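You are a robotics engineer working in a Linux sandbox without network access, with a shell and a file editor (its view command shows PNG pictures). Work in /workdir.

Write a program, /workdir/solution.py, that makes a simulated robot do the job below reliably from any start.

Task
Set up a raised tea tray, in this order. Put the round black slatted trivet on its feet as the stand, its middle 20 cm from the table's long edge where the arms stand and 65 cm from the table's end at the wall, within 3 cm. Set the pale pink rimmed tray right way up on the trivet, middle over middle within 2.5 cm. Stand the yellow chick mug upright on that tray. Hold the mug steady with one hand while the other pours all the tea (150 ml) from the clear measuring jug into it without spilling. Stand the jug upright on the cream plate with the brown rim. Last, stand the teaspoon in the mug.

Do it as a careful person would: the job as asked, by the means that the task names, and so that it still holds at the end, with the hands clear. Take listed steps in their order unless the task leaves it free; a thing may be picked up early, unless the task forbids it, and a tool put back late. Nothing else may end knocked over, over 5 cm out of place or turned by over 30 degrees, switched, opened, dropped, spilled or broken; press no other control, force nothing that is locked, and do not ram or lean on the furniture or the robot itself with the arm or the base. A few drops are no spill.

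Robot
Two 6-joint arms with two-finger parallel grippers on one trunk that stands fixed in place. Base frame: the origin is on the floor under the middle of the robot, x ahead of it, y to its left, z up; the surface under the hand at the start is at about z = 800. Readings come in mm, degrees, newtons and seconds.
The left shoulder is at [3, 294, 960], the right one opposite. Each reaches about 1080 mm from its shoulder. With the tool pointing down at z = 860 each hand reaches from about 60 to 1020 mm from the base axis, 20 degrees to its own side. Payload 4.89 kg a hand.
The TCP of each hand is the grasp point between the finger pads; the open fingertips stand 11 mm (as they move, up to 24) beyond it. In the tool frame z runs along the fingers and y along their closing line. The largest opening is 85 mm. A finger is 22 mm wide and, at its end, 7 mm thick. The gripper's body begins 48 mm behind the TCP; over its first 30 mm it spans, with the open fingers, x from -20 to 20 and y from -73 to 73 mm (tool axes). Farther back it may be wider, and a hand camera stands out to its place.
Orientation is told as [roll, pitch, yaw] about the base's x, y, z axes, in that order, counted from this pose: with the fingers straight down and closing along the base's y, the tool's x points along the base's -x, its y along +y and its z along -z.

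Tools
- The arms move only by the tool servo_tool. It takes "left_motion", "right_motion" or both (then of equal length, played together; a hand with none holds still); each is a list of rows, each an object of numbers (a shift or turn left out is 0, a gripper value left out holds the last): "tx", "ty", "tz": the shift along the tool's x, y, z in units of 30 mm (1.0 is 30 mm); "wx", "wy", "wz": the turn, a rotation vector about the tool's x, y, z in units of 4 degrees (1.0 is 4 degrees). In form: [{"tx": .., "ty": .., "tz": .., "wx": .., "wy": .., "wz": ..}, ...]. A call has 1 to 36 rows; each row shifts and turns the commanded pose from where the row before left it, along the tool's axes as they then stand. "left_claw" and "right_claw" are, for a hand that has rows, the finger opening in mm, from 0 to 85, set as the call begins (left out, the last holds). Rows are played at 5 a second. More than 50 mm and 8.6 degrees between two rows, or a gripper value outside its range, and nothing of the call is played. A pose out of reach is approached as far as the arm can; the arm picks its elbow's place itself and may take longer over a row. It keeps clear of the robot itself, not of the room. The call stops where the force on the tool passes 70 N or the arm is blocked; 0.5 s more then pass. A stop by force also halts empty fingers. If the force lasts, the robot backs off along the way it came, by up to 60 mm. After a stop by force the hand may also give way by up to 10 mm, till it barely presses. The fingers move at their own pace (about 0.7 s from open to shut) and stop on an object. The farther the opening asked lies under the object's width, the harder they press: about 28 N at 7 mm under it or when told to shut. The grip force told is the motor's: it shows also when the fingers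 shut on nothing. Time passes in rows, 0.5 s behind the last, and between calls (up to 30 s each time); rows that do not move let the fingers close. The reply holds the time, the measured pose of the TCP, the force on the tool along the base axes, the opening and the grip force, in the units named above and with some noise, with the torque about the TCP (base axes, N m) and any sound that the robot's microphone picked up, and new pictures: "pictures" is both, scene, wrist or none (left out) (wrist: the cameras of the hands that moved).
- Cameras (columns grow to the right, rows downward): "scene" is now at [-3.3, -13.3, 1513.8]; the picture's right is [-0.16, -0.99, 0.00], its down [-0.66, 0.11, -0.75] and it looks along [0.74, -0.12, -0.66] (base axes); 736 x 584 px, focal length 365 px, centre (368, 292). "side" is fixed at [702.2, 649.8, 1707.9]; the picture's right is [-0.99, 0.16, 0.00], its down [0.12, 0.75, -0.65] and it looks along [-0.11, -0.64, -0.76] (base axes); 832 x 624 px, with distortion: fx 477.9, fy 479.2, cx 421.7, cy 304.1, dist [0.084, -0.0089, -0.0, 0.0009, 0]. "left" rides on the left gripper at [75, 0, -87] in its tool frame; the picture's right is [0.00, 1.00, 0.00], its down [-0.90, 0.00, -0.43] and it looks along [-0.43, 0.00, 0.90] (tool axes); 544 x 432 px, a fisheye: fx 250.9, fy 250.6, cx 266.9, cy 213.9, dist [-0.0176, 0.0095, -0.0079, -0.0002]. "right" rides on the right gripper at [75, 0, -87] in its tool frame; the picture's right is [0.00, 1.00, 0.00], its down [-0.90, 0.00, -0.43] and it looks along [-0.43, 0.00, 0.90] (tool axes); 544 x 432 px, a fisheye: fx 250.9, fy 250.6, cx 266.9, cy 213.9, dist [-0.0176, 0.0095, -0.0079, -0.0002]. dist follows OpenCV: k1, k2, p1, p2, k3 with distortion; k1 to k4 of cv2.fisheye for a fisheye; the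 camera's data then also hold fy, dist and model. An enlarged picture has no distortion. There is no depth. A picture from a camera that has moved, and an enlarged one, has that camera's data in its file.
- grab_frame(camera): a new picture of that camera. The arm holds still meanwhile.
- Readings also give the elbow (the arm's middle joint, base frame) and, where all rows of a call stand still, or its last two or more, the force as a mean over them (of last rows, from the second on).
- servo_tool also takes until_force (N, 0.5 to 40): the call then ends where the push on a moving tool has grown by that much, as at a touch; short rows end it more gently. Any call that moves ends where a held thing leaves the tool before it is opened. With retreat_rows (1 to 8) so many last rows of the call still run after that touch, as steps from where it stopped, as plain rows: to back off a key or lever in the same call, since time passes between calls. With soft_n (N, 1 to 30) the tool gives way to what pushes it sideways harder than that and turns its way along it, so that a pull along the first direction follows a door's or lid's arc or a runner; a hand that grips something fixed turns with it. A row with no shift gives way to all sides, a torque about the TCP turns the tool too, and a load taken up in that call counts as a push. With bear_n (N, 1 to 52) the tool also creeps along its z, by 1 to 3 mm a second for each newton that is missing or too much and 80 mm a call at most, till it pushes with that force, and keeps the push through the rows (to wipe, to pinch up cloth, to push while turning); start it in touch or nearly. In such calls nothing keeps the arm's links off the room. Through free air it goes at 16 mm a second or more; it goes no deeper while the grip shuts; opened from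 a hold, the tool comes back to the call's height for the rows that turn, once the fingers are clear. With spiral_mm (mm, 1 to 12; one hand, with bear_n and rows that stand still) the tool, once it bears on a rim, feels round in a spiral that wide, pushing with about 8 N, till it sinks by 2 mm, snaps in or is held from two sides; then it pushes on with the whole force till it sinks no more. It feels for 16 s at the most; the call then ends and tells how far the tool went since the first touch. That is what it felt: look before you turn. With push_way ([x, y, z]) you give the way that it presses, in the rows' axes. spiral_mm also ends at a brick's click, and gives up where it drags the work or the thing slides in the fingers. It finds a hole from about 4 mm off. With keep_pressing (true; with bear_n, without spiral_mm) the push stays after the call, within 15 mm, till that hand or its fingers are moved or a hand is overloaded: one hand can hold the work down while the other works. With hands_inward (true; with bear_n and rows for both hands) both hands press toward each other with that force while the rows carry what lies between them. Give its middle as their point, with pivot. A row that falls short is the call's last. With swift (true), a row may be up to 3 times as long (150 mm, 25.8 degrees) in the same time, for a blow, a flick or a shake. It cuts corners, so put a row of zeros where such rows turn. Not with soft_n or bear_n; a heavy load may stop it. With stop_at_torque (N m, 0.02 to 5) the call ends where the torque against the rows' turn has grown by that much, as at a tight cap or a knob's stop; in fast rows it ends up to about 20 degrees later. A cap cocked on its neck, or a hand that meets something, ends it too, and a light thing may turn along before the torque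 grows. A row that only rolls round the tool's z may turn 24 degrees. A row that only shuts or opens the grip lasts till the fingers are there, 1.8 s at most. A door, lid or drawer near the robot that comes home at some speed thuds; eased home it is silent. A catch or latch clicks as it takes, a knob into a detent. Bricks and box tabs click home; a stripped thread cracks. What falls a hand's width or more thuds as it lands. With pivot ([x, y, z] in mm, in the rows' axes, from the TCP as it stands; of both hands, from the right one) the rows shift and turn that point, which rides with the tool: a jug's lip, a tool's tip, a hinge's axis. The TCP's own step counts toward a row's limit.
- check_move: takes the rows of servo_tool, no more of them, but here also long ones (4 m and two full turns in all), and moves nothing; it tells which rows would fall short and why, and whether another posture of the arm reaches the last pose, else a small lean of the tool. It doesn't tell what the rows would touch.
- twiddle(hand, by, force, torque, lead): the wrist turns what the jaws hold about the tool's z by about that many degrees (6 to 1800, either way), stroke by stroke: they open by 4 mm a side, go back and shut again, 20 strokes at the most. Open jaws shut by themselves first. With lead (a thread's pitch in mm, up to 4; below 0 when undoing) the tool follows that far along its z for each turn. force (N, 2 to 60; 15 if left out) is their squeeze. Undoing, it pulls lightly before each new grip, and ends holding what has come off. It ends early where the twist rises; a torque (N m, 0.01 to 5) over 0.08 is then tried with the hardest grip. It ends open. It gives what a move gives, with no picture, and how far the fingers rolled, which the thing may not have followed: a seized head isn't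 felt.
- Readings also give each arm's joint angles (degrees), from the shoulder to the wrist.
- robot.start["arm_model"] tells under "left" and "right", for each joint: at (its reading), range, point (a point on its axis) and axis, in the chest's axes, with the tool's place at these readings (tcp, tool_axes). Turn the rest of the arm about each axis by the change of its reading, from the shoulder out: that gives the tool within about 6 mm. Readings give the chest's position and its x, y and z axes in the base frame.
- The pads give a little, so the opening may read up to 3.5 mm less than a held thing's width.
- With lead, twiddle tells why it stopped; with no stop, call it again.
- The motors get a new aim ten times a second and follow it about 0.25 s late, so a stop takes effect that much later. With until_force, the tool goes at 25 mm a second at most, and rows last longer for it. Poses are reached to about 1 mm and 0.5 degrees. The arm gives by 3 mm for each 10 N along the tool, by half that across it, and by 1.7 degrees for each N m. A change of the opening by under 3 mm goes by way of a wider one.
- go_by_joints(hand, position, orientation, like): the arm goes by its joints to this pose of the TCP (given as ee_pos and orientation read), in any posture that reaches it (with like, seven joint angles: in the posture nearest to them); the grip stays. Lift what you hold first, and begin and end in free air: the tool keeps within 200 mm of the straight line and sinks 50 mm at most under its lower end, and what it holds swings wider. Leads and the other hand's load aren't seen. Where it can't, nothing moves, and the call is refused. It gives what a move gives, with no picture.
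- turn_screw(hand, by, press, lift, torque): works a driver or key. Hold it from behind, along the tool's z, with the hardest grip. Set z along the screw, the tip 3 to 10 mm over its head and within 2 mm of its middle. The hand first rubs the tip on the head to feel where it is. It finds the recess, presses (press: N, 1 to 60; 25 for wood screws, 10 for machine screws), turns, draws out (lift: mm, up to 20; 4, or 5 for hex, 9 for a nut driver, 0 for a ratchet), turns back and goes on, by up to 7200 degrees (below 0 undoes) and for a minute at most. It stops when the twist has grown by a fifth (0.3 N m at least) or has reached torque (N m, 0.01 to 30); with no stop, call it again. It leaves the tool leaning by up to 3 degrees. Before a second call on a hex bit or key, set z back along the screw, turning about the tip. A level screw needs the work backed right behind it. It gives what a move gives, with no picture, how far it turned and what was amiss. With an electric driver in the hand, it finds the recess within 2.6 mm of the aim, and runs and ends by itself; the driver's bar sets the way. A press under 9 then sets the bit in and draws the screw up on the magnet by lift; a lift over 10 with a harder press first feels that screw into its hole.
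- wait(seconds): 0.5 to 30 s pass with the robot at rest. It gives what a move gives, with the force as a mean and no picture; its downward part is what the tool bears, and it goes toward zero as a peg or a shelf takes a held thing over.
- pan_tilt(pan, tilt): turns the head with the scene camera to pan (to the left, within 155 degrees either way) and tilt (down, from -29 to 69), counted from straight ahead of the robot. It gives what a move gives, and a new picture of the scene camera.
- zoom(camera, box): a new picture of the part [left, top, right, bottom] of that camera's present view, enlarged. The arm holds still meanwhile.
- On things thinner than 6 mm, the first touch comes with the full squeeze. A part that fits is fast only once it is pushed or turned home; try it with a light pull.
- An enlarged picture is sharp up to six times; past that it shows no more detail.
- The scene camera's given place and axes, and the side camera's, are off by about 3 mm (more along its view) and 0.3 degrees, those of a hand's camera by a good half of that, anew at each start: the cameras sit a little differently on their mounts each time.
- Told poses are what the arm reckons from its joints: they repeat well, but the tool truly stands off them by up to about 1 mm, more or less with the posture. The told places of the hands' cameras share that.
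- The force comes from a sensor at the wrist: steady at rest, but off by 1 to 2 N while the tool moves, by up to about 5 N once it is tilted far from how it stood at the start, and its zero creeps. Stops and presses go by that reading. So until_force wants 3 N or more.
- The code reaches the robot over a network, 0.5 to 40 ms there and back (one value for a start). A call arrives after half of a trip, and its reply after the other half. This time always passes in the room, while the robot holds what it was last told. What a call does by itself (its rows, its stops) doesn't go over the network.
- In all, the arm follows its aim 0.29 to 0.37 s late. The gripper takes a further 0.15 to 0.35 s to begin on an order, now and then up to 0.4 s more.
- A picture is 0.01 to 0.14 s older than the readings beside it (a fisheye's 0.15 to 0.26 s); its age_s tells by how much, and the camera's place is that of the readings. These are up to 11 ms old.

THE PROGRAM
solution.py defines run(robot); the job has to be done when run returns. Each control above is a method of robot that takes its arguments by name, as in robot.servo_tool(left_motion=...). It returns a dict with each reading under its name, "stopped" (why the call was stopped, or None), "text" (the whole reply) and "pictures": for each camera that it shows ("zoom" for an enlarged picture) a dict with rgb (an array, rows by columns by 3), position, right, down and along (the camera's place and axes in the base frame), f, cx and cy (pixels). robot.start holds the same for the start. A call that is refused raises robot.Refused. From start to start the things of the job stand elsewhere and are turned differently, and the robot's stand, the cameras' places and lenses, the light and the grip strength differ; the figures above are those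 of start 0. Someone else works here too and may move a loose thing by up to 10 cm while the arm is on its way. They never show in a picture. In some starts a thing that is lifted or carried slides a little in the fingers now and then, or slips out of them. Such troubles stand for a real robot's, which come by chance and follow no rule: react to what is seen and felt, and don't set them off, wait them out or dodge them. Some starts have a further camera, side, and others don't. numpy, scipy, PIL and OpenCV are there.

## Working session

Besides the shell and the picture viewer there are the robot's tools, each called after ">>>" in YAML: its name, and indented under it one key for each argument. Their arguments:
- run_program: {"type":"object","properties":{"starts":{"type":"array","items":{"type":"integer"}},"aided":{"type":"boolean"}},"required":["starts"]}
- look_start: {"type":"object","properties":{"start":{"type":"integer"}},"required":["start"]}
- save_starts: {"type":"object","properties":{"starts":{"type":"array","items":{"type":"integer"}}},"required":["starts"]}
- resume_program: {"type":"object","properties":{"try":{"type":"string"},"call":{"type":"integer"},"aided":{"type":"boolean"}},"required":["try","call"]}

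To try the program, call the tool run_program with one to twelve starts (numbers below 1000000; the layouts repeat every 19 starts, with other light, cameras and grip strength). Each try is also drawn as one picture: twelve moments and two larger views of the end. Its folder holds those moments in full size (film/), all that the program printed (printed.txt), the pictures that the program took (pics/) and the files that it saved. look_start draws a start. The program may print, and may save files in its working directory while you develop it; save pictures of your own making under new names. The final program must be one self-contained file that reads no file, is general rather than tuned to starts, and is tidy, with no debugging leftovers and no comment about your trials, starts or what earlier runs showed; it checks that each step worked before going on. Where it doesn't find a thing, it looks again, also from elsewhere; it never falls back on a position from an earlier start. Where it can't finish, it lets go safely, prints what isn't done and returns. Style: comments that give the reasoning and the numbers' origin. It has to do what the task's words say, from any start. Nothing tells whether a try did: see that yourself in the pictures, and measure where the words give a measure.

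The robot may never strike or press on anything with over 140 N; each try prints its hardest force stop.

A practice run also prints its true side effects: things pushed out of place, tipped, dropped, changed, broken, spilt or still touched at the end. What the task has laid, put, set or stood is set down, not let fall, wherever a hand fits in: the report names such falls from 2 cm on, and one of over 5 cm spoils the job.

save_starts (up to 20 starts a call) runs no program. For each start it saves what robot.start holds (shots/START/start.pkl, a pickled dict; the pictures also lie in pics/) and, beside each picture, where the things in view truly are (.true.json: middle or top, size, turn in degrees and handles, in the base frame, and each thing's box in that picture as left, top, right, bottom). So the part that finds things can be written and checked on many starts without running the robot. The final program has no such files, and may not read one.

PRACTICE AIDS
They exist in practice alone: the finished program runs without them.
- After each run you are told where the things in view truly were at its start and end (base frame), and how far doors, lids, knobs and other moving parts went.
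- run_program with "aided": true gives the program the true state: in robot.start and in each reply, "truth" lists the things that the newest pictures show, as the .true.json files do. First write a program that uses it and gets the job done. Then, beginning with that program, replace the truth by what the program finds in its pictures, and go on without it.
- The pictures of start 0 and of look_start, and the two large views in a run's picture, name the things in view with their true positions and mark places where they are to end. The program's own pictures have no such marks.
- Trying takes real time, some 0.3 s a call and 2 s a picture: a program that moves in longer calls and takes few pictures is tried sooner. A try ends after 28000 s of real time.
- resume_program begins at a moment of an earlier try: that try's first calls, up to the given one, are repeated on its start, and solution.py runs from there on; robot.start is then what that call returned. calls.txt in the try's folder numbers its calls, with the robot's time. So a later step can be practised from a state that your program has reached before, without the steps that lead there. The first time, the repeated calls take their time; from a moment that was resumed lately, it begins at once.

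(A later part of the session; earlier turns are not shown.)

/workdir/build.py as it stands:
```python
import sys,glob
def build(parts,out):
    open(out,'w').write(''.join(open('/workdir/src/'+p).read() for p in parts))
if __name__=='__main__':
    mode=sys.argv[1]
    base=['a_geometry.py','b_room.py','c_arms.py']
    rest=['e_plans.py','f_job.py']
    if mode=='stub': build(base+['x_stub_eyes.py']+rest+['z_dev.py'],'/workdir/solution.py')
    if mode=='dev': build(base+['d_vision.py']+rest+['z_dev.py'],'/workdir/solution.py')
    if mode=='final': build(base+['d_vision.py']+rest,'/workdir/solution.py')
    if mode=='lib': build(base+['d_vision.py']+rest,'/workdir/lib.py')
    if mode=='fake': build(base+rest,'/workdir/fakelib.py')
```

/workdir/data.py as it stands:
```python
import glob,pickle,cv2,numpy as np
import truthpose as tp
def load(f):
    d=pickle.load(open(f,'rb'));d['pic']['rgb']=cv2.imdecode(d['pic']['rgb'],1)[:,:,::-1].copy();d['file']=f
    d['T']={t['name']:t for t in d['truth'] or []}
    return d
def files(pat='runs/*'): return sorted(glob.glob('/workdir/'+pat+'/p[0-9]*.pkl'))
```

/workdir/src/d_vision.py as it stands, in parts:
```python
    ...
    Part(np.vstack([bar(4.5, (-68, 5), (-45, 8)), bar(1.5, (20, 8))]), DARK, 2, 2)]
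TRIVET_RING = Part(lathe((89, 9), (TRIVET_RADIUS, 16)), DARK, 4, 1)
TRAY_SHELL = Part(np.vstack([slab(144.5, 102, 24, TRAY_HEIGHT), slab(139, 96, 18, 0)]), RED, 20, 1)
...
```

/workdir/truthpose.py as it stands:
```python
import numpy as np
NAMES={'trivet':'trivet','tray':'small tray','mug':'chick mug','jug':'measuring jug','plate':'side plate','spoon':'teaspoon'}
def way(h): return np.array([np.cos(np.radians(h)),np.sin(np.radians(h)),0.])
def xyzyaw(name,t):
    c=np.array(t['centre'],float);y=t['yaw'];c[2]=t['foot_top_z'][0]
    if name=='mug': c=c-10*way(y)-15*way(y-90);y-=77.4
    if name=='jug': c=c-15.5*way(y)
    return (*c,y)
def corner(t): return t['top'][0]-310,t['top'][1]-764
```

```bash
cd /workdir; cat src/f_job.py src/x_stub_eyes.py src/z_dev.py
```

```text
# ------------------------------------------------------------------------------------ the job

TRIVET_PLACE = (200.0, 650.0)  # from the table's long edge and from its end at the wall
HANDLE_HEADING = -100.0  # the mug's handle points at the right arm, away from the pouring hand
# How high the top of each thing is, and from how far a hand's camera has all of it in view.
VIEWS = {"trivet": (TRIVET_HEIGHT, 280.0), "tray": (TRAY_HEIGHT, 320.0), "mug": (MUG_HEIGHT, 200.0),
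         "jug": (JUG_HEIGHT, 220.0), "plate": (PLATE_HEIGHT, 280.0), "spoon": (10.0, 230.0)}


class Job:
    def __init__(self, robot):
        self.room = Room()
        self.things = self.room.things
        self.arms = Arms(robot, self.room)
        self.plan = Planner(self.arms, self.room)
        self.eyes = Eyes(robot, self.arms, self.room)
        self.gripping = {hand: None for hand in HANDS}  # the grip that a hand has made or is making
        self.poured = self.spoon_put_in = False

    # -- looking

    def clear_view(self):
        for hand in HANDS:
            if not self.gripping[hand]:
                self.arms.park(hand)

    def survey(self):
        self.clear_view()
        self.eyes.find_table()
        for name in VIEWS:
            self.eyes.search(name)

    def inspect(self, name, hands):
        """Measure a thing from above with a hand's camera. Returns the hand that looked."""
        for attempt in range(3):
            if attempt or name not in self.things:
                self.clear_view()
                if not self.eyes.search(name):
                    continue
            top, distance = VIEWS[name]
            point = place_of(self.things[name]) + top * UP
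            views = sorted((view for hand in hands if not self.gripping[hand]
                            for view in self.plan.viewpoints(hand, point, distance + 30.0 * attempt)[:1]),
                           key=lambda view: view[0])
            for _, hand, pose in views[:1]:
                self.arms.travel(hand, pose)
                if self.eyes.measure(hand, name):
                    return hand
        raise Trouble(f"the {name} was not found")

    def confirm(self, hand, name):
        """A last look before touching a thing: someone may have moved it meanwhile."""
        planned = self.things[name]
        if not self.eyes.measure(hand, name, close=True):
            raise Trouble(f"the {name} is no longer where it was")
        if level_distance(planned, self.things[name]) > 15.0:
            raise Trouble(f"the {name} has been moved")

    # -- taking and putting

    def close_on(self, name, grip):
        """Bring the fingers round a thing and close them on it."""
        arms, hand = self.arms, grip.hand
        arms.travel(hand, backed(self.things[name] @ grip.pose, APPROACH), grip.posture)
        self.confirm(hand, name)
        goal = self.things[name] @ grip.pose
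        self.gripping[hand] = grip
        arms.play(hand, between(arms.aimed[hand], backed(goal, APPROACH), np.arange(1, 7) / 6), grip.opening)
        if name == "spoon":  # its handle is so low that the fingers have to feel for the table
            arms.go(hand, raised(goal, 45.0), raised(goal, 25.0), step=12.0)
            arms.feel(hand, raised(goal, -6.0), 3.0)
            arms.go(hand, raised(arms.aimed[hand], 0.5))
        else:
            arms.go(hand, backed(goal, 40.0), step=12.0)
            arms.feel(hand, goal, 6.0)
        if norm(place_of(arms.tool(hand)) - place_of(goal)) > 6.0:
            raise Trouble(f"the fingers met something on their way to the {name}")
        arms.set_fingers(hand, 0.0)
        self.check_grip(hand, name)

    def check_grip(self, hand, name):
        least, most = self.gripping[hand].gaps
        if not least <= self.arms.gap(hand) <= most:
            raise Trouble(f"the {name} is not between the fingers (gap {self.arms.gap(hand):.1f} mm)")

    def take(self, name, grip):
        self.close_on(name, grip)
        self.arms.holding[grip.hand] = (name, grip.pose)

    def held_pose(self, hand):
        return self.arms.aimed[hand] @ inv(self.arms.holding[hand][1])

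    def carry(self, hand, end):
        name = self.arms.holding[hand][0]
        path = self.plan.carry_path(name, self.gripping[hand], self.held_pose(hand), end)
        if path is None:
            raise Trouble(f"there is no free way for the {name}")
        self.arms.follow(hand, path, step=20.0, turn=5.0)
        self.check_grip(hand, name)

    def set_down(self, hand, target):
        """Carry the held thing to the target, lower it till it stands, and let go."""
        name, grasp = self.arms.holding[hand]
        self.carry(hand, raised(target, 12.0))
        if not self.arms.feel(hand, raised(target @ grasp, -10.0)):
            raise Trouble(f"nothing bears the {name} where it should stand")
        self.things[name] = target
        self.let_go(hand)

    def let_go(self, hand):
        arms = self.arms
        arms.set_fingers(hand, self.gripping[hand].opening)
        arms.holding[hand] = None
        arms.go(hand, backed(arms.aimed[hand], APPROACH), step=15.0)
        self.gripping[hand] = None

    def move(self, name, grasps, targets, costs):
        """Take a thing from above and set it down in one of the target poses. Returns the hand."""
        here = self.things[name]
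        plan = self.plan.transfer(name, self.plan.grips(name, here, grasps, POINTING_DOWN), here, targets, costs)
        if plan is None:
            raise Trouble(f"no grip takes the {name} to its place")
        grip, target = plan
        self.arms.park(other(grip.hand))
        self.take(name, grip)
        self.set_down(grip.hand, target)
        return grip.hand

    def better_spots(self, name, wanted, arm, works):
        """Poses on the table, and their costs, from which one of the wanted grasps works."""
        spots, costs = self.plan.free_spots(name)
        spare = self.plan.room_to_grip(*arm, spots[:, None] @ wanted.poses, wanted.opening, (name, "table")).max(1)
        # A spot that won't do yet is a way station, the nearer to the robot the better.
        poor = costs + 200.0 + spots[:, 0, 3] - self.things[name][0, 3]
        costs = np.where(spare > 15.0, costs - 3.0 * spare, np.inf)
        good = [i for i in np.argsort(costs)[:40] if np.isfinite(costs[i]) and works(spots[i])]
        rest = np.argsort(poor)[:150]
        return np.concatenate([spots[good], spots[rest]]), np.concatenate([costs[good], poor[rest]])

    def recover(self):
        """After trouble: stand whatever is still held on the table, let go, and take the hands away."""
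        for hand in sorted(HANDS, key=lambda h: not self.arms.holding[h]):
            if self.arms.holding[hand]:
                self.put_aside(hand)
            if self.gripping[hand]:
                self.let_go(hand)
        self.clear_view()

    def put_aside(self, hand):
        name, grip = self.arms.holding[hand][0], self.gripping[hand]
        if self.arms.gap(hand) < grip.gaps[0]:  # it is gone already, and has to be looked for
            self.things.pop(name)
            return
        now = self.held_pose(hand)
        upright = placed(*place_of(now), yaw_of(now))
        self.arms.go(hand, upright @ grip.pose, step=10.0, turn=3.0)
        self.set_down(hand, self.things[name])

    # -- the steps; each tells whether it is done, or else works toward that

    def trivet_step(self):
        """The trivet is too flat to grip: two open fingers at its edge slide it, and centre it too."""
        goal = self.room.on_table(*TRIVET_PLACE)
        self.inspect("trivet", ["left"] if self.things.get("trivet", goal)[1, 3] > -150.0 else ["right"])
        if level_distance(self.things["trivet"], goal) < 6.0:
            return True
        self.push_trivet(goal)
        return False

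    def push_trivet(self, goal):
        arms, here = self.arms, self.things["trivet"]
        course = heading_of(place_of(goal) - place_of(here))
        # Fingers 85 apart meet the edge 79.3 behind the middle; their front corners are put there,
        # level with the ring. They may stand askew of the course and lean, to get by things.
        askew, lean, flip = grid((0, -15, 15), (0, 15, -15, -30), (0, 1))
        corners = at(-79.3 + 8.0 * np.tan(np.radians(np.minimum(lean, 0.0))), 0.0, 9.0)
        behind = spin("z", course + askew) @ corners @ aim(0.0, lean, flip) @ at(11.0 - 22.0 * flip, 0.0, -11.0)
        options = []
        for hand, posture in POINTING_DOWN:
            for tool, cost in zip(behind, np.abs(askew) + 2.0 * np.abs(lean)):
                start = at(*(place_of(here) - 15.0 * way(course))) @ tool
                path = line(raised(start, APPROACH), start, at(*place_of(goal)) @ tool)
                spare = arms.path_spare(hand, posture, path, WIDE_OPEN, ("trivet", "table"))
                if spare >= 0:
                    options.append((cost - 2.0 * spare + self.plan.effort(hand, posture, start), hand, tool))
        if not options:
            raise Trouble("no hand gets behind the trivet")
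        _, hand, tool = min(options, key=lambda option: option[0])
        arms.park(other(hand))
        arms.travel(hand, raised(at(*(place_of(here) - 15.0 * way(course))) @ tool, APPROACH), 1)
        self.confirm(hand, "trivet")
        start = at(*(place_of(self.things["trivet"]) - 15.0 * way(course))) @ tool
        arms.go(hand, raised(start, 30.0), step=12.0)
        blocked = arms.feel(hand, start, 5.0)
        if not blocked:
            # Sliding it takes about 3 N; far more means that it has run into something.
            blocked = arms.go(hand, at(*place_of(goal)) @ tool, step=5.0, until_force=15.0)
            self.things["trivet"] = at(*(place_of(arms.aimed[hand]) - place_of(tool))[:2], TABLE_Z)
        away = at(*(-10.0 * way(course))) @ arms.aimed[hand]
        arms.go(hand, away, raised(away, APPROACH), step=15.0)
        if blocked:
            raise Trouble("the hand at the trivet met something")

    def tray_step(self):
        self.inspect("tray", ["right"])
        trivet = self.things["trivet"]
        if level_distance(self.things["tray"], trivet) < 10.0:
            return True
        yaw = yaw_of(self.room.corner) + np.array([90.0, -90.0])[:, None] + [0.0, -15.0, 15.0]
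        yaw = yaw.ravel()
        targets = placed(trivet[0, 3], trivet[1, 3], TABLE_Z + TRIVET_HEIGHT, yaw)
        self.move("tray", tray_grasps(), targets, np.abs(wrapped(yaw - yaw_of(self.things["tray"]))))
        return False

    def mug_step(self):
        self.inspect("mug", ["right"])
        middle = raised(self.things["tray"], TRAY_FLOOR)
        mug = self.things["mug"]
        if level_distance(mug, middle) < 25.0 and abs(wrapped(yaw_of(mug) - HANDLE_HEADING)) < 40.0:
            return True
        # If the wrist can't turn the handle all the way, it is turned further on the tray.
        off = np.arange(-180.0, 180.0, 15.0)
        costs = 0.5 * np.abs(off) + 150.0 * (np.abs(off) > 25.0)
        self.move("mug", mug_grasps(), placed(*place_of(middle), HANDLE_HEADING + off), costs)
        return False

    def pour_step(self):
        if self.poured:
            return True
        arms, plan = self.arms, self.plan
        self.inspect("plate", ["left"])
        self.inspect("jug", HANDS)
        self.clear_view()
        holds = plan.grips("mug", self.things["mug"], mug_handle_grasps(), POINTING_DOWN[:1])
        if not holds:
            raise Trouble("the right hand can't reach the mug's handle")
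        hold, hooks = holds[0][1], jug_hook_grasps()
        with arms.imagined(hold.hand, hold.posture, self.things["mug"] @ hold.pose, hold.opening):
            pours = plan.pours(hooks, hold.hand)
            chosen = plan.pour_from(self.things["jug"], hooks, pours)
            if chosen is None:
                wanted = hooks._replace(poses=hooks.poses[sorted({i for _, i, _ in pours})])
                spots = self.better_spots("jug", wanted, POURING_ARM, lambda spot: plan.pour_from(spot, hooks, pours))
        if chosen is None:  # the handle is out of reach or points a bad way
            self.move("jug", jug_rim_grasps(), *spots)
            return False
        hook, path = chosen
        self.close_on("mug", hold)
        self.take("jug", hook)
        path = pour_path(self.things["mug"], yaw_of(path[0]) + 180.0)
        self.carry(hook.hand, path[0])
        path = path @ hook.pose
        arms.follow(hook.hand, path[:63], step=15.0, turn=3.0)
        self.check_grip(hold.hand, "mug")
        arms.follow(hook.hand, path[63:], turn=0.7)  # slowly, for a thin stream
        arms.play(hook.hand, [path[-1]] * 15)  # three seconds for the last drops
        arms.follow(hook.hand, path[::-1], step=15.0, turn=3.0)
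        self.poured = True
        return True

    def jug_step(self):
        hand = POURING_ARM[0]
        targets = lambda: placed(*(place_of(self.things["plate"]) + PLATE_FLOOR * UP), np.arange(0.0, 360.0, 15.0))
        if self.arms.holding[hand]:
            plan = self.plan.transfer("jug", [(0.0, self.gripping[hand])], self.held_pose(hand), targets(), 0.0)
            if plan is None:
                raise Trouble("the jug can't be carried to the plate as it is held")
            self.set_down(hand, plan[1])
            self.let_go(other(hand))
            self.arms.park(other(hand))
            return False
        self.inspect("jug", HANDS)
        if level_distance(self.things["jug"], self.things["plate"]) < 15.0:
            return True
        self.inspect("plate", ["left"])
        self.move("jug", jug_rim_grasps(), targets(), 0.0)
        return False

    def spoon_step(self):
        if self.spoon_put_in:
            return True
        arms = self.arms
        self.clear_view()
        self.inspect("mug", ["right"])
        self.inspect("spoon", ["right"])
        steep = spoon_grasps((30, 40, 50))
        # Bowl down and 12 degrees off the vertical, with the fingers coming in over the middle.
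        heading = np.arange(0.0, 360.0, 15.0)
        floor = place_of(self.things["mug"]) + MUG_FLOOR * UP
        targets = placed(*floor, heading) @ at(10.0) @ spin("y", 78.0) @ at(-SPOON_HALF_LENGTH, 0.0, -8.0)
        options = []
        for cost, grip in self.plan.grips("spoon", self.things["spoon"], steep, POINTING_DOWN):
            tools = targets @ grip.pose
            spare = np.min([arms.spare(grip.hand, grip.posture, raised(tools, height), grip.opening, ("mug",))
                            for height in (0.0, MUG_HEIGHT + 25.0)], 0)
            q = joints_for(np.concatenate([tools, [self.things["spoon"] @ grip.pose]]), grip.hand, grip.posture)[0]
            costs = cost - 2.0 * spare + 0.1 * np.abs(q[:-1] - q[-1]).max(-1)
            options += [(costs[i], grip, tools[i]) for i in np.flatnonzero(spare >= 0)]
        if not options:
            self.move("spoon", spoon_grasps(np.arange(-40, 41, 20)), *self.better_spots("spoon", steep, POINTING_DOWN[0], lambda spot: True))
            return False
        _, grip, goal = min(options, key=lambda option: option[0])
        hand = grip.hand
        arms.park(other(hand))
        self.take("spoon", grip)
        arms.go(hand, raised(arms.aimed[hand], 40.0), step=12.0)
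        self.check_grip(hand, "spoon")
        arms.travel(hand, raised(goal, MUG_HEIGHT + 25.0))
        self.check_grip(hand, "spoon")
        arms.feel(hand, raised(goal, -8.0), 3.0)
        self.let_go(hand)
        self.things.pop("spoon")
        self.spoon_put_in = True
        return False


def run(robot):
    job = Job(robot)
    steps = [("put the trivet in its place", job.trivet_step), ("set the tray on the trivet", job.tray_step),
             ("stand the mug on the tray", job.mug_step), ("pour the tea into the mug", job.pour_step),
             ("stand the jug on the plate", job.jug_step), ("stand the spoon in the mug", job.spoon_step)]
    job.survey()
    for words, step in steps:
        for attempt in range(5):
            try:
                if step():
                    break
            except (Trouble, robot.Refused) as trouble:
                print(f"Trying to {words}: {trouble}.")
                job.recover()
        else:
            print("Not done:", words)
            break
    job.clear_view()


import sys; sys.path.insert(0, '/workdir')
import truthpose as tp


def project(c, P):
    d = np.asarray(P, float) - c['position']
    x, y, z = d @ c['right'], d @ c['down'], d @ c['along']
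    return np.stack([c['cx'] + c['f'] * x / z, c['cy'] + c['f'] * y / z], -1)


class Eyes:
    def __init__(s, robot, arms, room):
        s.robot, s.arms, s.room = robot, arms, room

    def take(s, name, r):
        T = {t['name']: t for t in r['truth']}
        if tp.NAMES[name] not in T:
            print('   not in view', name); return False
        s.room.things[name] = placed(*tp.xyzyaw(name, T[tp.NAMES[name]]))
        return True

    def zoom(s, point, radius):
        c = s.wide
        u, v = project(c, point); k = radius * c['f'] / norm(point - c['position'])
        H, W = c['rgb'].shape[:2]
        return s.robot.zoom(camera='scene', box=[int(max(0, u - k)), int(max(0, v - k / 1.26)), int(min(W, u + k)), int(min(H, v + k / 1.26))])

    def find_table(s):
        r = s.robot.pan_tilt(pan=-20, tilt=48); s.wide = r['pictures']['scene']
        T = {t['name']: t for t in r['truth']}
        s.room.corner = at(*tp.corner(T['back table']), 800.)
        s.zoom(place_of(s.room.on_table(100, 50)), 250)
        s.tiles = [s.zoom(place_of(s.room.on_table(290, y)), 400) for y in (300, 850)]
        s.fresh = True

    def search(s, name):
        if name in s.room.things or not s.fresh:
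            s.tiles = [s.zoom(place_of(s.room.on_table(290, y)), 400) for y in (300, 850)]
        if name == 'spoon': s.fresh = False
        return s.take(name, s.tiles[0]) or s.take(name, s.tiles[1])

    def measure(s, hand, name, close=False):
        s.robot.note = (name, 'close' if close else 'inspect', s.room.things[name].tolist())
        return s.take(name, s.robot.grab_frame(camera=hand))


# ---- development logging (not part of the final program)
import pickle as _pickle, time as _time, sys as _sys
_sys.path.insert(0, '/workdir')
_run = run


class _Spy:
    def __init__(s, robot):
        s._r = robot; s.start = robot.start; s.Refused = robot.Refused; s.n = 0; s.last = robot.start; s.note = None
        s.log = open('log.txt', 'w'); s.truth = {}

    def __getattr__(s, name):
        f = getattr(s._r, name)

        def call(**k):
            r = f(**k); s.n += 1
            fr = _sys._getframe(1); where = []
            while fr and fr.f_code.co_name != 'run':
                if fr.f_code.co_name not in ('play', 'follow', '<genexpr>'): where.append(fr.f_code.co_name)
                fr = fr.f_back
            where = '>'.join(where[::-1]).replace('_step', '')
            if 'clock' in r: s.last = r
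            txt = f"{s.n:3d} {s.last['clock']:6.1f} {where}"
            for h in HANDS:
                if h + '_motion' in k or k.get('hand') == h:
                    txt += f" {h[0]} n{len(k.get(h + '_motion', []))} {r[h + '_ee_pos']} {r[h + '_orientation']} F{r[h + '_force']} M{r[h + '_torque']} gap {r[h + '_finger_gap']} {r[h + '_gripper_force']}"
            if r.get('stopped'): txt += ' STOP ' + r['stopped'].replace('the force on the tool changed by as much as was asked', 'touch').split('; the comm')[0]
            txt += ''.join(' | ' + l for l in r['text'].split('\n') if 'sound' in l.lower() or 'left the' in l)
            for t in r.get('truth', []):
                if 'foot_top_z' in t and t['name'] in ('trivet','small tray','chick mug','measuring jug','side plate','teaspoon'):
                    v = (t['centre'], t['yaw'], t['tilt'], t['foot_top_z'])
                    if s.truth.get(t['name']) != v:
                        s.truth[t['name']] = v; txt += f"\n        {t['name']} {v}"
            print(txt, file=s.log, flush=True)
            for cam, c in (r.get('pictures') or {}).items():
                d = dict(c); d['rgb'] = cv2.imencode('.png', c['rgb'][:, :, ::-1])[1]
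                _pickle.dump(dict(cam=cam, pic=d, truth=r.get('truth'), note=s.note, where=where, args=k if name != 'servo_tool' else None,
                                  readings={a: b for a, b in s.last.items() if a not in ('pictures', 'text', 'truth')}), open(f'p{s.n:03d}_{cam}.pkl', 'wb'))
            s.note = None
            return r
        return call


def run(robot):
    spy = _Spy(robot)
    _run(spy)
    print('calls', spy.n, 'clock', spy.last['clock'], 'cpu', round(_time.process_time(), 1))
```

```bash
cd /workdir; cat fake.py ev.py showrun.py; cat t14.py; ls runs
```

```text
"""kinematic stand-in for the robot, to try the planner on many layouts"""
import sys,pickle,time,os
os.environ['OMP_NUM_THREADS']='1';os.environ['OPENBLAS_NUM_THREADS']='1'
import fakelib as L
from fakelib import *
from tools_truth import truth
import truthpose as tp
class Fake:
    class Refused(Exception): pass
    def __init__(s,start):
        s.start={k:v for k,v in start.items() if k!='pictures'};s.r=dict(s.start);s.T={};s.post={h:1 for h in HANDS};s.t=0;s.calls=0
        for h in HANDS:
            s.T[h]=at(*s.r[h+'_ee_pos']);s.T[h][:3,:3]=Rotation.from_euler('xyz',s.r[h+'_orientation'],degrees=True).as_matrix()@TOOL_DOWN
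    def reply(s,stopped=None):
        s.r=dict(s.r);s.calls+=1
        for h in HANDS:
            s.r[h+'_ee_pos']=place_of(s.T[h]).tolist();s.r[h+'_orientation']=Rotation.from_matrix(s.T[h][:3,:3]@TOOL_DOWN).as_euler('xyz',degrees=True).tolist()
            s.r[h+'_joint angles']=np.insert(joints_for(s.T[h],h,s.post[h])[0],2,0).tolist()
        s.r['stopped']=stopped;s.r['clock']=s.t;return s.r
    def servo_tool(s,**k):
        for h in HANDS:
            if h+'_motion' in k:
                rows=k[h+'_motion'];assert 1<=len(rows)<=36,len(rows)
                for r in rows:
                    D=at(r['tx']*30,r['ty']*30,r['tz']*30);w=np.array([r['wx'],r['wy'],r['wz']])*4
                    assert norm(place_of(D))<=50 and norm(w)<=8.6
                    D[:3,:3]=Rotation.from_rotvec(w,degrees=True).as_matrix();s.T[h]=s.T[h]@D
                    if joints_for(s.T[h],h,s.post[h])[1]<-6: print('   !!! out of reach',h,joints_for(s.T[h],h,s.post[h]))
                s.t+=len(rows)/5+.5
                if h+'_claw' in k:
                    c=k[h+'_claw'];s.r[h+'_finger_gap']=c if c>0 else np.mean(s.job.gripping[h].gaps)
        h='left' if 'left_motion' in k else 'right'
        if 'until_force' in k and s.job.arms.holding[h]:
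            s.T[h]=raised(s.T[h],9);return s.reply('as much as was asked')
        return s.reply()
    def go_by_joints(s,hand,position,orientation,like):
        s.T[hand]=at(*position);s.T[hand][:3,:3]=Rotation.from_euler('xyz',orientation,degrees=True).as_matrix()@TOOL_DOWN;s.post[hand]=np.sign(like[5]);s.t+=3
        return s.reply()
class Eyes:
    def __init__(s,robot,arms,room): s.room=room;s.robot=robot
    def find_table(s): s.room.corner=at(*s.robot.corner,800.)
    def search(s,name):
        if name not in s.room.things: s.room.things[name]=s.robot.things[name]
        return True
    def measure(s,hand,name,close=False): return True
    def __getattr__(s,n): return lambda *a,**k: True
L.Eyes=Eyes
def layout(s,jitter=None):
    T=truth(s%19);c=tp.corner(T['back table'])
    th={n:placed(*tp.xyzyaw(n,T[m])) for n,m in tp.NAMES.items()}
    if s>=19:
        rng=np.random.default_rng(s);room=Room();room.corner=at(*c,800.);room.things=th
        for n in th:
            for k in range(100):
                d=rng.uniform(0,90)*way(rng.uniform(0,360));P=at(*d)@th[n]@spin('z',rng.uniform(0,360) if n!='tray' else rng.uniform(-8,8))
                shape=LOADS.get(n,balls(ring(75,10,16),15))
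                if room.clearance(balls_at(P,shape),(n,'table'))>15 and P[0,3]>c[0]+70 and (n=='trivet' or distance_to_prisms(balls_at(P,shape),prisms_at(at(c[0]+200,c[1]+650,800.),[(0,0,0,0,90,0,20)] if n=='tray' else [(0,0,102,145,0,0,40)]))>10): th[n]=P;break
    return c,th
def play(s,verbose=True):
    r=Fake(pickle.load(open(f'shots/{s%19}/start.pkl','rb')));r.corner,r.things=layout(s)
    log=[]
    init=L.Job.__init__
    class J(Job):
        def __init__(j,robot): init(j,robot);robot.job=j
        def close_on(j,name,grip):
            T=j.things[name]@grip.pose
            log.append(f"{name}:{grip.hand[0]}{int(np.degrees(np.arccos(-T[2,2])))}");Job.close_on(j,name,grip)
    old=L.Job;L.Job=J;t=time.process_time()
    try: L.run(r)
    finally: L.Job=old
    print(s,f'robot {r.t:.0f}s calls {r.calls} cpu {time.process_time()-t:.1f}',' '.join(log),flush=True)
if __name__=='__main__':
    for s in range(int(sys.argv[1]),int(sys.argv[2])): play(s)
import os;os.environ['OMP_NUM_THREADS']='1';os.environ['OPENBLAS_NUM_THREADS']='1'
import data,sys,time,truthpose as tp
from lib import *
cv2.setNumThreads(1)
class R: pass
def picture(d):
    r=R();r.start=d['readings'];A=Arms(r,Room())
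    return Picture(d['pic'],np.vstack([A.shape(h) for h in HANDS]))
def truth(d,name):
    t=d['T'].get(tp.NAMES[name]);return None if t is None else placed(*tp.xyzyaw(name,t))
def draw(P,looks,pose,im=None,col=(0,255,0),k=2):
    if im is None:
        im=P.camera['rgb'][:,:,::-1].copy();im[P.hidden]=im[P.hidden]//2+np.uint8([90,0,0]);im=cv2.resize(im,None,fx=k,fy=k,interpolation=cv2.INTER_CUBIC)
    for part in looks.parts:
        u,v=P.pixels(outline(carried(pose,part.points),P.eye)[0])
        for a,b in zip(u,v): cv2.circle(im,(int((a+.5)*k),int((b+.5)*k)),2,col,-1)
    return im
def err(name,pose,T):
    e=wrapped(yaw_of(pose)-yaw_of(T))
    if name=='tray': e=(e+90)%180-90
    if name in('trivet','plate'): e=0
    return norm((place_of(pose)-place_of(T))[:2]),e
def eyes_for(d,known=True):
    room=Room();d0=data.load(sorted(__import__('glob').glob(d['file'].rsplit('/',1)[0]+'/p*_scene.pkl'))[0]) if 'back table' not in d['T'] else d
    room.corner=at(*tp.corner(d0['T']['back table']),800.)
    if known:
        for n in tp.NAMES:
            T=truth(d,n)
            if T is not None: room.things[n]=T
        if 'tray' in room.things and room.things['tray'][2,3]>810: room.things['trivet']=room.on_table(200,650)
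    return Eyes(None,None,room)
import data,sys,cv2
from mont import mont
ims=[]
for f in data.files(sys.argv[1]):
    d=data.load(f)
    if len(sys.argv)>2 and not any(k in (d['where']+str(d['note'] and d['note'][:2])+d['cam']) for k in sys.argv[2].split(',')): continue
    im=d['pic']['rgb'][:,:,::-1].copy()
    cv2.putText(im,f.split('/')[-2][4:]+' '+f.split('/')[-1][:4]+' '+str(d['note'] and d['note'][:2]),(4,20),0,0.7,(0,255,0),2);ims.append(im)
mont(ims[:int(sys.argv[4]) if len(sys.argv)>4 else 24],'view/run.png',int(sys.argv[3]) if len(sys.argv)>3 else 6,1920//(int(sys.argv[3]) if len(sys.argv)>3 else 6))
from ev import *
from collections import defaultdict
import glob
res=defaultdict(list)
for run in sorted(glob.glob('/workdir/runs/'+sys.argv[1])):
    ds=[d for d in map(data.load,sorted(glob.glob(run+'/p0[01]*_zoom.pkl'))) if 'p004' not in d['file'] or len(sys.argv)>2][:3];Ps=[picture(d) for d in ds];E=eyes_for(ds[0],False)
    d0=data.load(sorted(glob.glob(run+'/p*_scene.pkl'))[0])
    for name in ('trivet','tray','mug','plate','jug','spoon'):
        T=truth(d0,name);t=time.time()
        fits=[(s,p,i) for P,y in zip(Ps,(300,850) if len(Ps)==2 else (200,620,1040)) for i,(s,p) in enumerate(E.candidates(name,P,place_of(E.room.on_table(290,y)),450))];t=time.time()-t
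        good=[(s,*err(name,p,T),i) for s,p,i in fits if err(name,p,T)[0]<35]
        bad=[s for s,p,i in fits if err(name,p,T)[0]>=35]
        if name=='spoon' and bad: print(np.round(place_of(inv(E.room.corner)@max([f for f in fits if err(name,f[1],T)[0]>=35],key=lambda x:x[0])[1])),end=' ')
        E.room.things[name]=max(fits,key=lambda x:x[0])[1]
        res[name].append((*(max(good) if good else (0,0,0,9)),max(bad,default=0),t))
np.set_printoptions(linewidth=200,suppress=True)
for name in res:
    a=np.array(res[name])
    print(name,'true',np.round(a[:,0],2),'\n   err',np.round(a[:,1]),'yaw',np.round(a[:,2]),'rank',a[:,3],'\n   false',np.round(a[:,4],2),'t %.1f'%a[:,5].mean())
002_start0
003_start9
004_start9
005_start9
006_start9
007_start9
008_start9
009_start9
010_start9
011_start9
012_start4
013_start0
013_start5
014_start1
014_start12
014_start16
014_start3
014_start4
014_start6
014_start8
014_start9
```

```bash
cd /workdir; python build.py lib; cat data.py; cat truthpose.py; sed -i "s/if name=='spoon' and bad: print/if name in ('trivet',) and bad: print/" t14.py; python t14.py '01[34]*'
```

```text
import glob,pickle,cv2,numpy as np
import truthpose as tp
def load(f):
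    d=pickle.load(open(f,'rb'));d['pic']['rgb']=cv2.imdecode(d['pic']['rgb'],1)[:,:,::-1].copy();d['file']=f
    d['T']={t['name']:t for t in d['truth'] or []}
    return d
def files(pat='runs/*'): return sorted(glob.glob('/workdir/'+pat+'/p[0-9]*.pkl'))
import numpy as np
NAMES={'trivet':'trivet','tray':'small tray','mug':'chick mug','jug':'measuring jug','plate':'side plate','spoon':'teaspoon'}
def way(h): return np.array([np.cos(np.radians(h)),np.sin(np.radians(h)),0.])
def xyzyaw(name,t):
    c=np.array(t['centre'],float);y=t['yaw'];c[2]=t['foot_top_z'][0]
    if name=='mug': c=c-10*way(y)-15*way(y-90);y-=77.4
    if name=='jug': c=c-15.5*way(y)
    return (*c,y)
def corner(t): return t['top'][0]-310,t['top'][1]-764
[382. 933.   0.] [441. 932.   0.] [509. 863.   0.] [610. 244.   0.] [464. 123.   0.] [ 474. 1075.    0.] [440. 626.   0.] [404. 908.   0.] [242.  49.   0.] [ 457. 1016.    0.] trivet true [0.87 0.85 0.81 0.87 0.79 0.82 0.83 0.7  0.78 0.81] 
   err [ 1.  3.  2.  3. 14.  6.  5.  1.  8.  5.] yaw [0. 0. 0. 0. 0. 0. 0. 0. 0. 0.] rank [0. 0. 0. 0. 0. 0. 0. 0. 0. 0.] 
   false [0.67 0.72 0.53 0.3  0.32 0.76 0.27 0.66 0.3  0.76] t 0.3
tray true [0.66 0.71 0.71 0.72 0.7  0.74 0.71 0.71 0.74 0.69] 
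   err [6. 4. 2. 8. 9. 3. 3. 2. 7. 5.] yaw [ 0.  0.  0. -0. -0.  0. -0.  0. -0.  0.] rank [0. 0. 0. 0. 0. 0. 0. 0. 0. 0.] 
   false [0.22 0.33 0.29 0.29 0.23 0.24 0.21 0.22 0.2  0.26] t 0.9
mug true [0.51 0.43 0.49 0.53 0.55 0.48 0.49 0.52 0.56 0.51] 
   err [11.  5.  2.  9. 17.  7.  4.  8.  5. 11.] yaw [ 3.  2.  3. -1. -1.  4. -3.  2. -1. -8.] rank [1. 0. 0. 0. 1. 1. 0. 1. 1. 0.] 
   false [0.21 0.2  0.19 0.22 0.21 0.21 0.2  0.2  0.18 0.21] t 0.8
plate true [0.87 0.87 0.92 0.91 0.77 0.69 0.72 0.86 0.86 0.65] 
   err [ 7.  8.  7.  8. 14.  3.  4.  4. 14.  4.] yaw [0. 0. 0. 0. 0. 0. 0. 0. 0. 0.] rank [0. 0. 0. 0. 0. 0. 0. 0. 0. 0.] 
   false [0.25 0.25 0.21 0.22 0.21 0.23 0.21 0.24 0.21 0.26] t 0.2
jug true [0.36 0.35 0.4  0.33 0.42 0.35 0.39 0.37 0.38 0.42] 
   err [ 3.  3.  2.  6. 14.  3.  6.  6.  9.  6.] yaw [ 166.  147.  178.   54.    4.   -1. -130. -169.    1.    2.] rank [0. 0. 0. 0. 0. 0. 0. 0. 0. 0.] 
   false [0.15 0.2  0.15 0.17 0.16 0.17 0.17 0.17 0.18 0.19] t 1.1
spoon true [0.6  0.55 0.53 0.53 0.43 0.54 0.47 0.42 0.44 0.54] 
   err [16.  4. 14. 25.  4.  7. 11.  5. 19.  9.] yaw [ 1.  4. -3.  1. -5. -5. -6. -5. -2. -4.] rank [0. 0. 0. 1. 0. 0. 0. 0. 0. 0.] 
   false [0.29 0.36 0.23 0.4  0.14 0.14 0.13 0.29 0.38 0.15] t 1.1
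```

```bash
cd /workdir; sed -i 's/TRIVET_RING = Part(lathe((89, 9), (TRIVET_RADIUS, 16)), DARK, 4, 1)/TRIVET_RING = Part(lathe((89, 9), (TRIVET_RADIUS, 16)), 0.3 * DARK, 4, 1)/' src/d_vision.py; python build.py lib; python t14.py '01[34]*' | head -3; cat t8.py; python t8.py inspect '01[34]*' 2>&1 | tail -30
```

```text
[382. 934.   0.] [442. 931.   0.] [513. 859.   0.] [609. 244.   0.] [440. 377.   0.] [ 475. 1074.    0.] [352.  72.   0.] [405. 908.   0.] [449. 455.   0.] [ 457. 1016.    0.] trivet true [0.67 0.64 0.61 0.68 0.59 0.6  0.62 0.54 0.55 0.61] 
   err [ 1.  3.  2.  3. 14.  5.  5.  1.  8.  5.] yaw [0. 0. 0. 0. 0. 0. 0. 0. 0. 0.] rank [0. 0. 0. 0. 0. 0. 0. 0. 0. 0.] 
   false [0.45 0.5  0.4  0.19 0.19 0.54 0.18 0.43 0.17 0.54] t 0.3
from ev import *
from collections import defaultdict
res=defaultdict(list);rng=np.random.default_rng(0)
for f in data.files('runs/'+sys.argv[2]):
    d=data.load(f)
    if not d['note'] or d['note'][1]!=sys.argv[1]: continue
    name=d['note'][0];T=truth(d,name)
    if T is None: continue
    E=eyes_for(d);E.room.jug_emptied=d['where'].startswith(('jug','spoon'));P=picture(d)
    key='empty jug' if name=='jug' and E.room.jug_emptied else name
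    if sys.argv[1]=='inspect':
        E.room.things[name]=at(*(rng.uniform(0,100)*way(rng.uniform(0,360))))@T@spin('z',rng.uniform(0,360));t=time.time()
        r=E.locate(name,P,place_of(E.room.things[name]),200)
        res[key].append((r[0],*err(name,r[1],T),time.time()-t,f[14:]) if r else (0,0,0,0,f[14:]))
    else:
        E.room.things[name]=at(*(3*way(rng.uniform(0,360))))@T@spin('z',rng.normal()*1);ok=E.still_there(name,P);a=E.dbg;missed=[]
        for dist in (20,30,50,90):
            E.room.things[name]=at(*(dist*way(rng.uniform(0,360))))@T
            if E.still_there(name,P): missed.append((dist,*np.round(E.dbg,2).tolist()))
        res[key].append((*a,ok,missed,f[14:]))
for k in sorted(res):
    if sys.argv[1]=='inspect':
        a=np.array([r[:4] for r in res[k]]);w=[res[k][i][4] for i in (a[:,0].argmin(),a[:,1].argmax(),np.abs(a[:,2]).argmax())]
        print(k,len(a),'score min %.2f med %.2f | err med %.1f max %.1f | yaw med %.1f max %.1f t %.1f'%(a[:,0].min(),np.median(a[:,0]),np.median(a[:,1]),a[:,1].max(),np.median(np.abs(a[:,2])),np.abs(a[:,2]).max(),a[:,3].mean()),w)
    else:
        a=np.array([r[:2] for r in res[k]]);print(k,len(a),'score min %.2f med %.2f margin min %.2f'%(a[:,0].min(),np.median(a[:,0]),(a[:,0]-a[:,1]).min()))
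        for r in res[k]:
            if not r[2] or r[3]: print('    %.2f %.2f'%r[:2],*r[2:])
empty jug 10 score min 0.00 med 0.41 | err med 3.2 max 13.0 | yaw med 0.6 max 95.0 t 0.5 ['013_start5/p083_left.pkl', '014_start1/p099_left.pkl', '014_start16/p100_left.pkl']
jug 18 score min 0.54 med 0.60 | err med 1.9 max 4.4 | yaw med 0.2 max 0.9 t 0.7 ['014_start1/p067_left.pkl', '014_start4/p063_right.pkl', '014_start1/p067_left.pkl']
mug 36 score min 0.00 med 0.60 | err med 1.9 max 5.7 | yaw med 0.5 max 2.3 t 0.3 ['014_start6/p104_right.pkl', '014_start3/p034_right.pkl', '013_start0/p033_right.pkl']
plate 18 score min 0.83 med 0.87 | err med 2.1 max 3.7 | yaw med 0.0 max 0.0 t 0.1 ['014_start6/p050_left.pkl', '014_start4/p077_left.pkl', '013_start0/p048_left.pkl']
spoon 15 score min 0.56 med 0.65 | err med 1.7 max 5.1 | yaw med 0.5 max 1.1 t 0.7 ['014_start8/p121_right.pkl', '014_start4/p115_right.pkl', '014_start3/p104_right.pkl']
tray 21 score min 0.69 med 0.73 | err med 2.0 max 3.9 | yaw med 0.1 max 0.5 t 0.3 ['013_start5/p019_right.pkl', '014_start3/p019_right.pkl', '014_start8/p019_right.pkl']
trivet 20 score min 0.58 med 0.64 | err med 2.0 max 3.6 | yaw med 0.0 max 0.0 t 0.1 ['013_start0/p008_left.pkl', '013_start5/p017_left.pkl', '013_start0/p008_left.pkl']
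```

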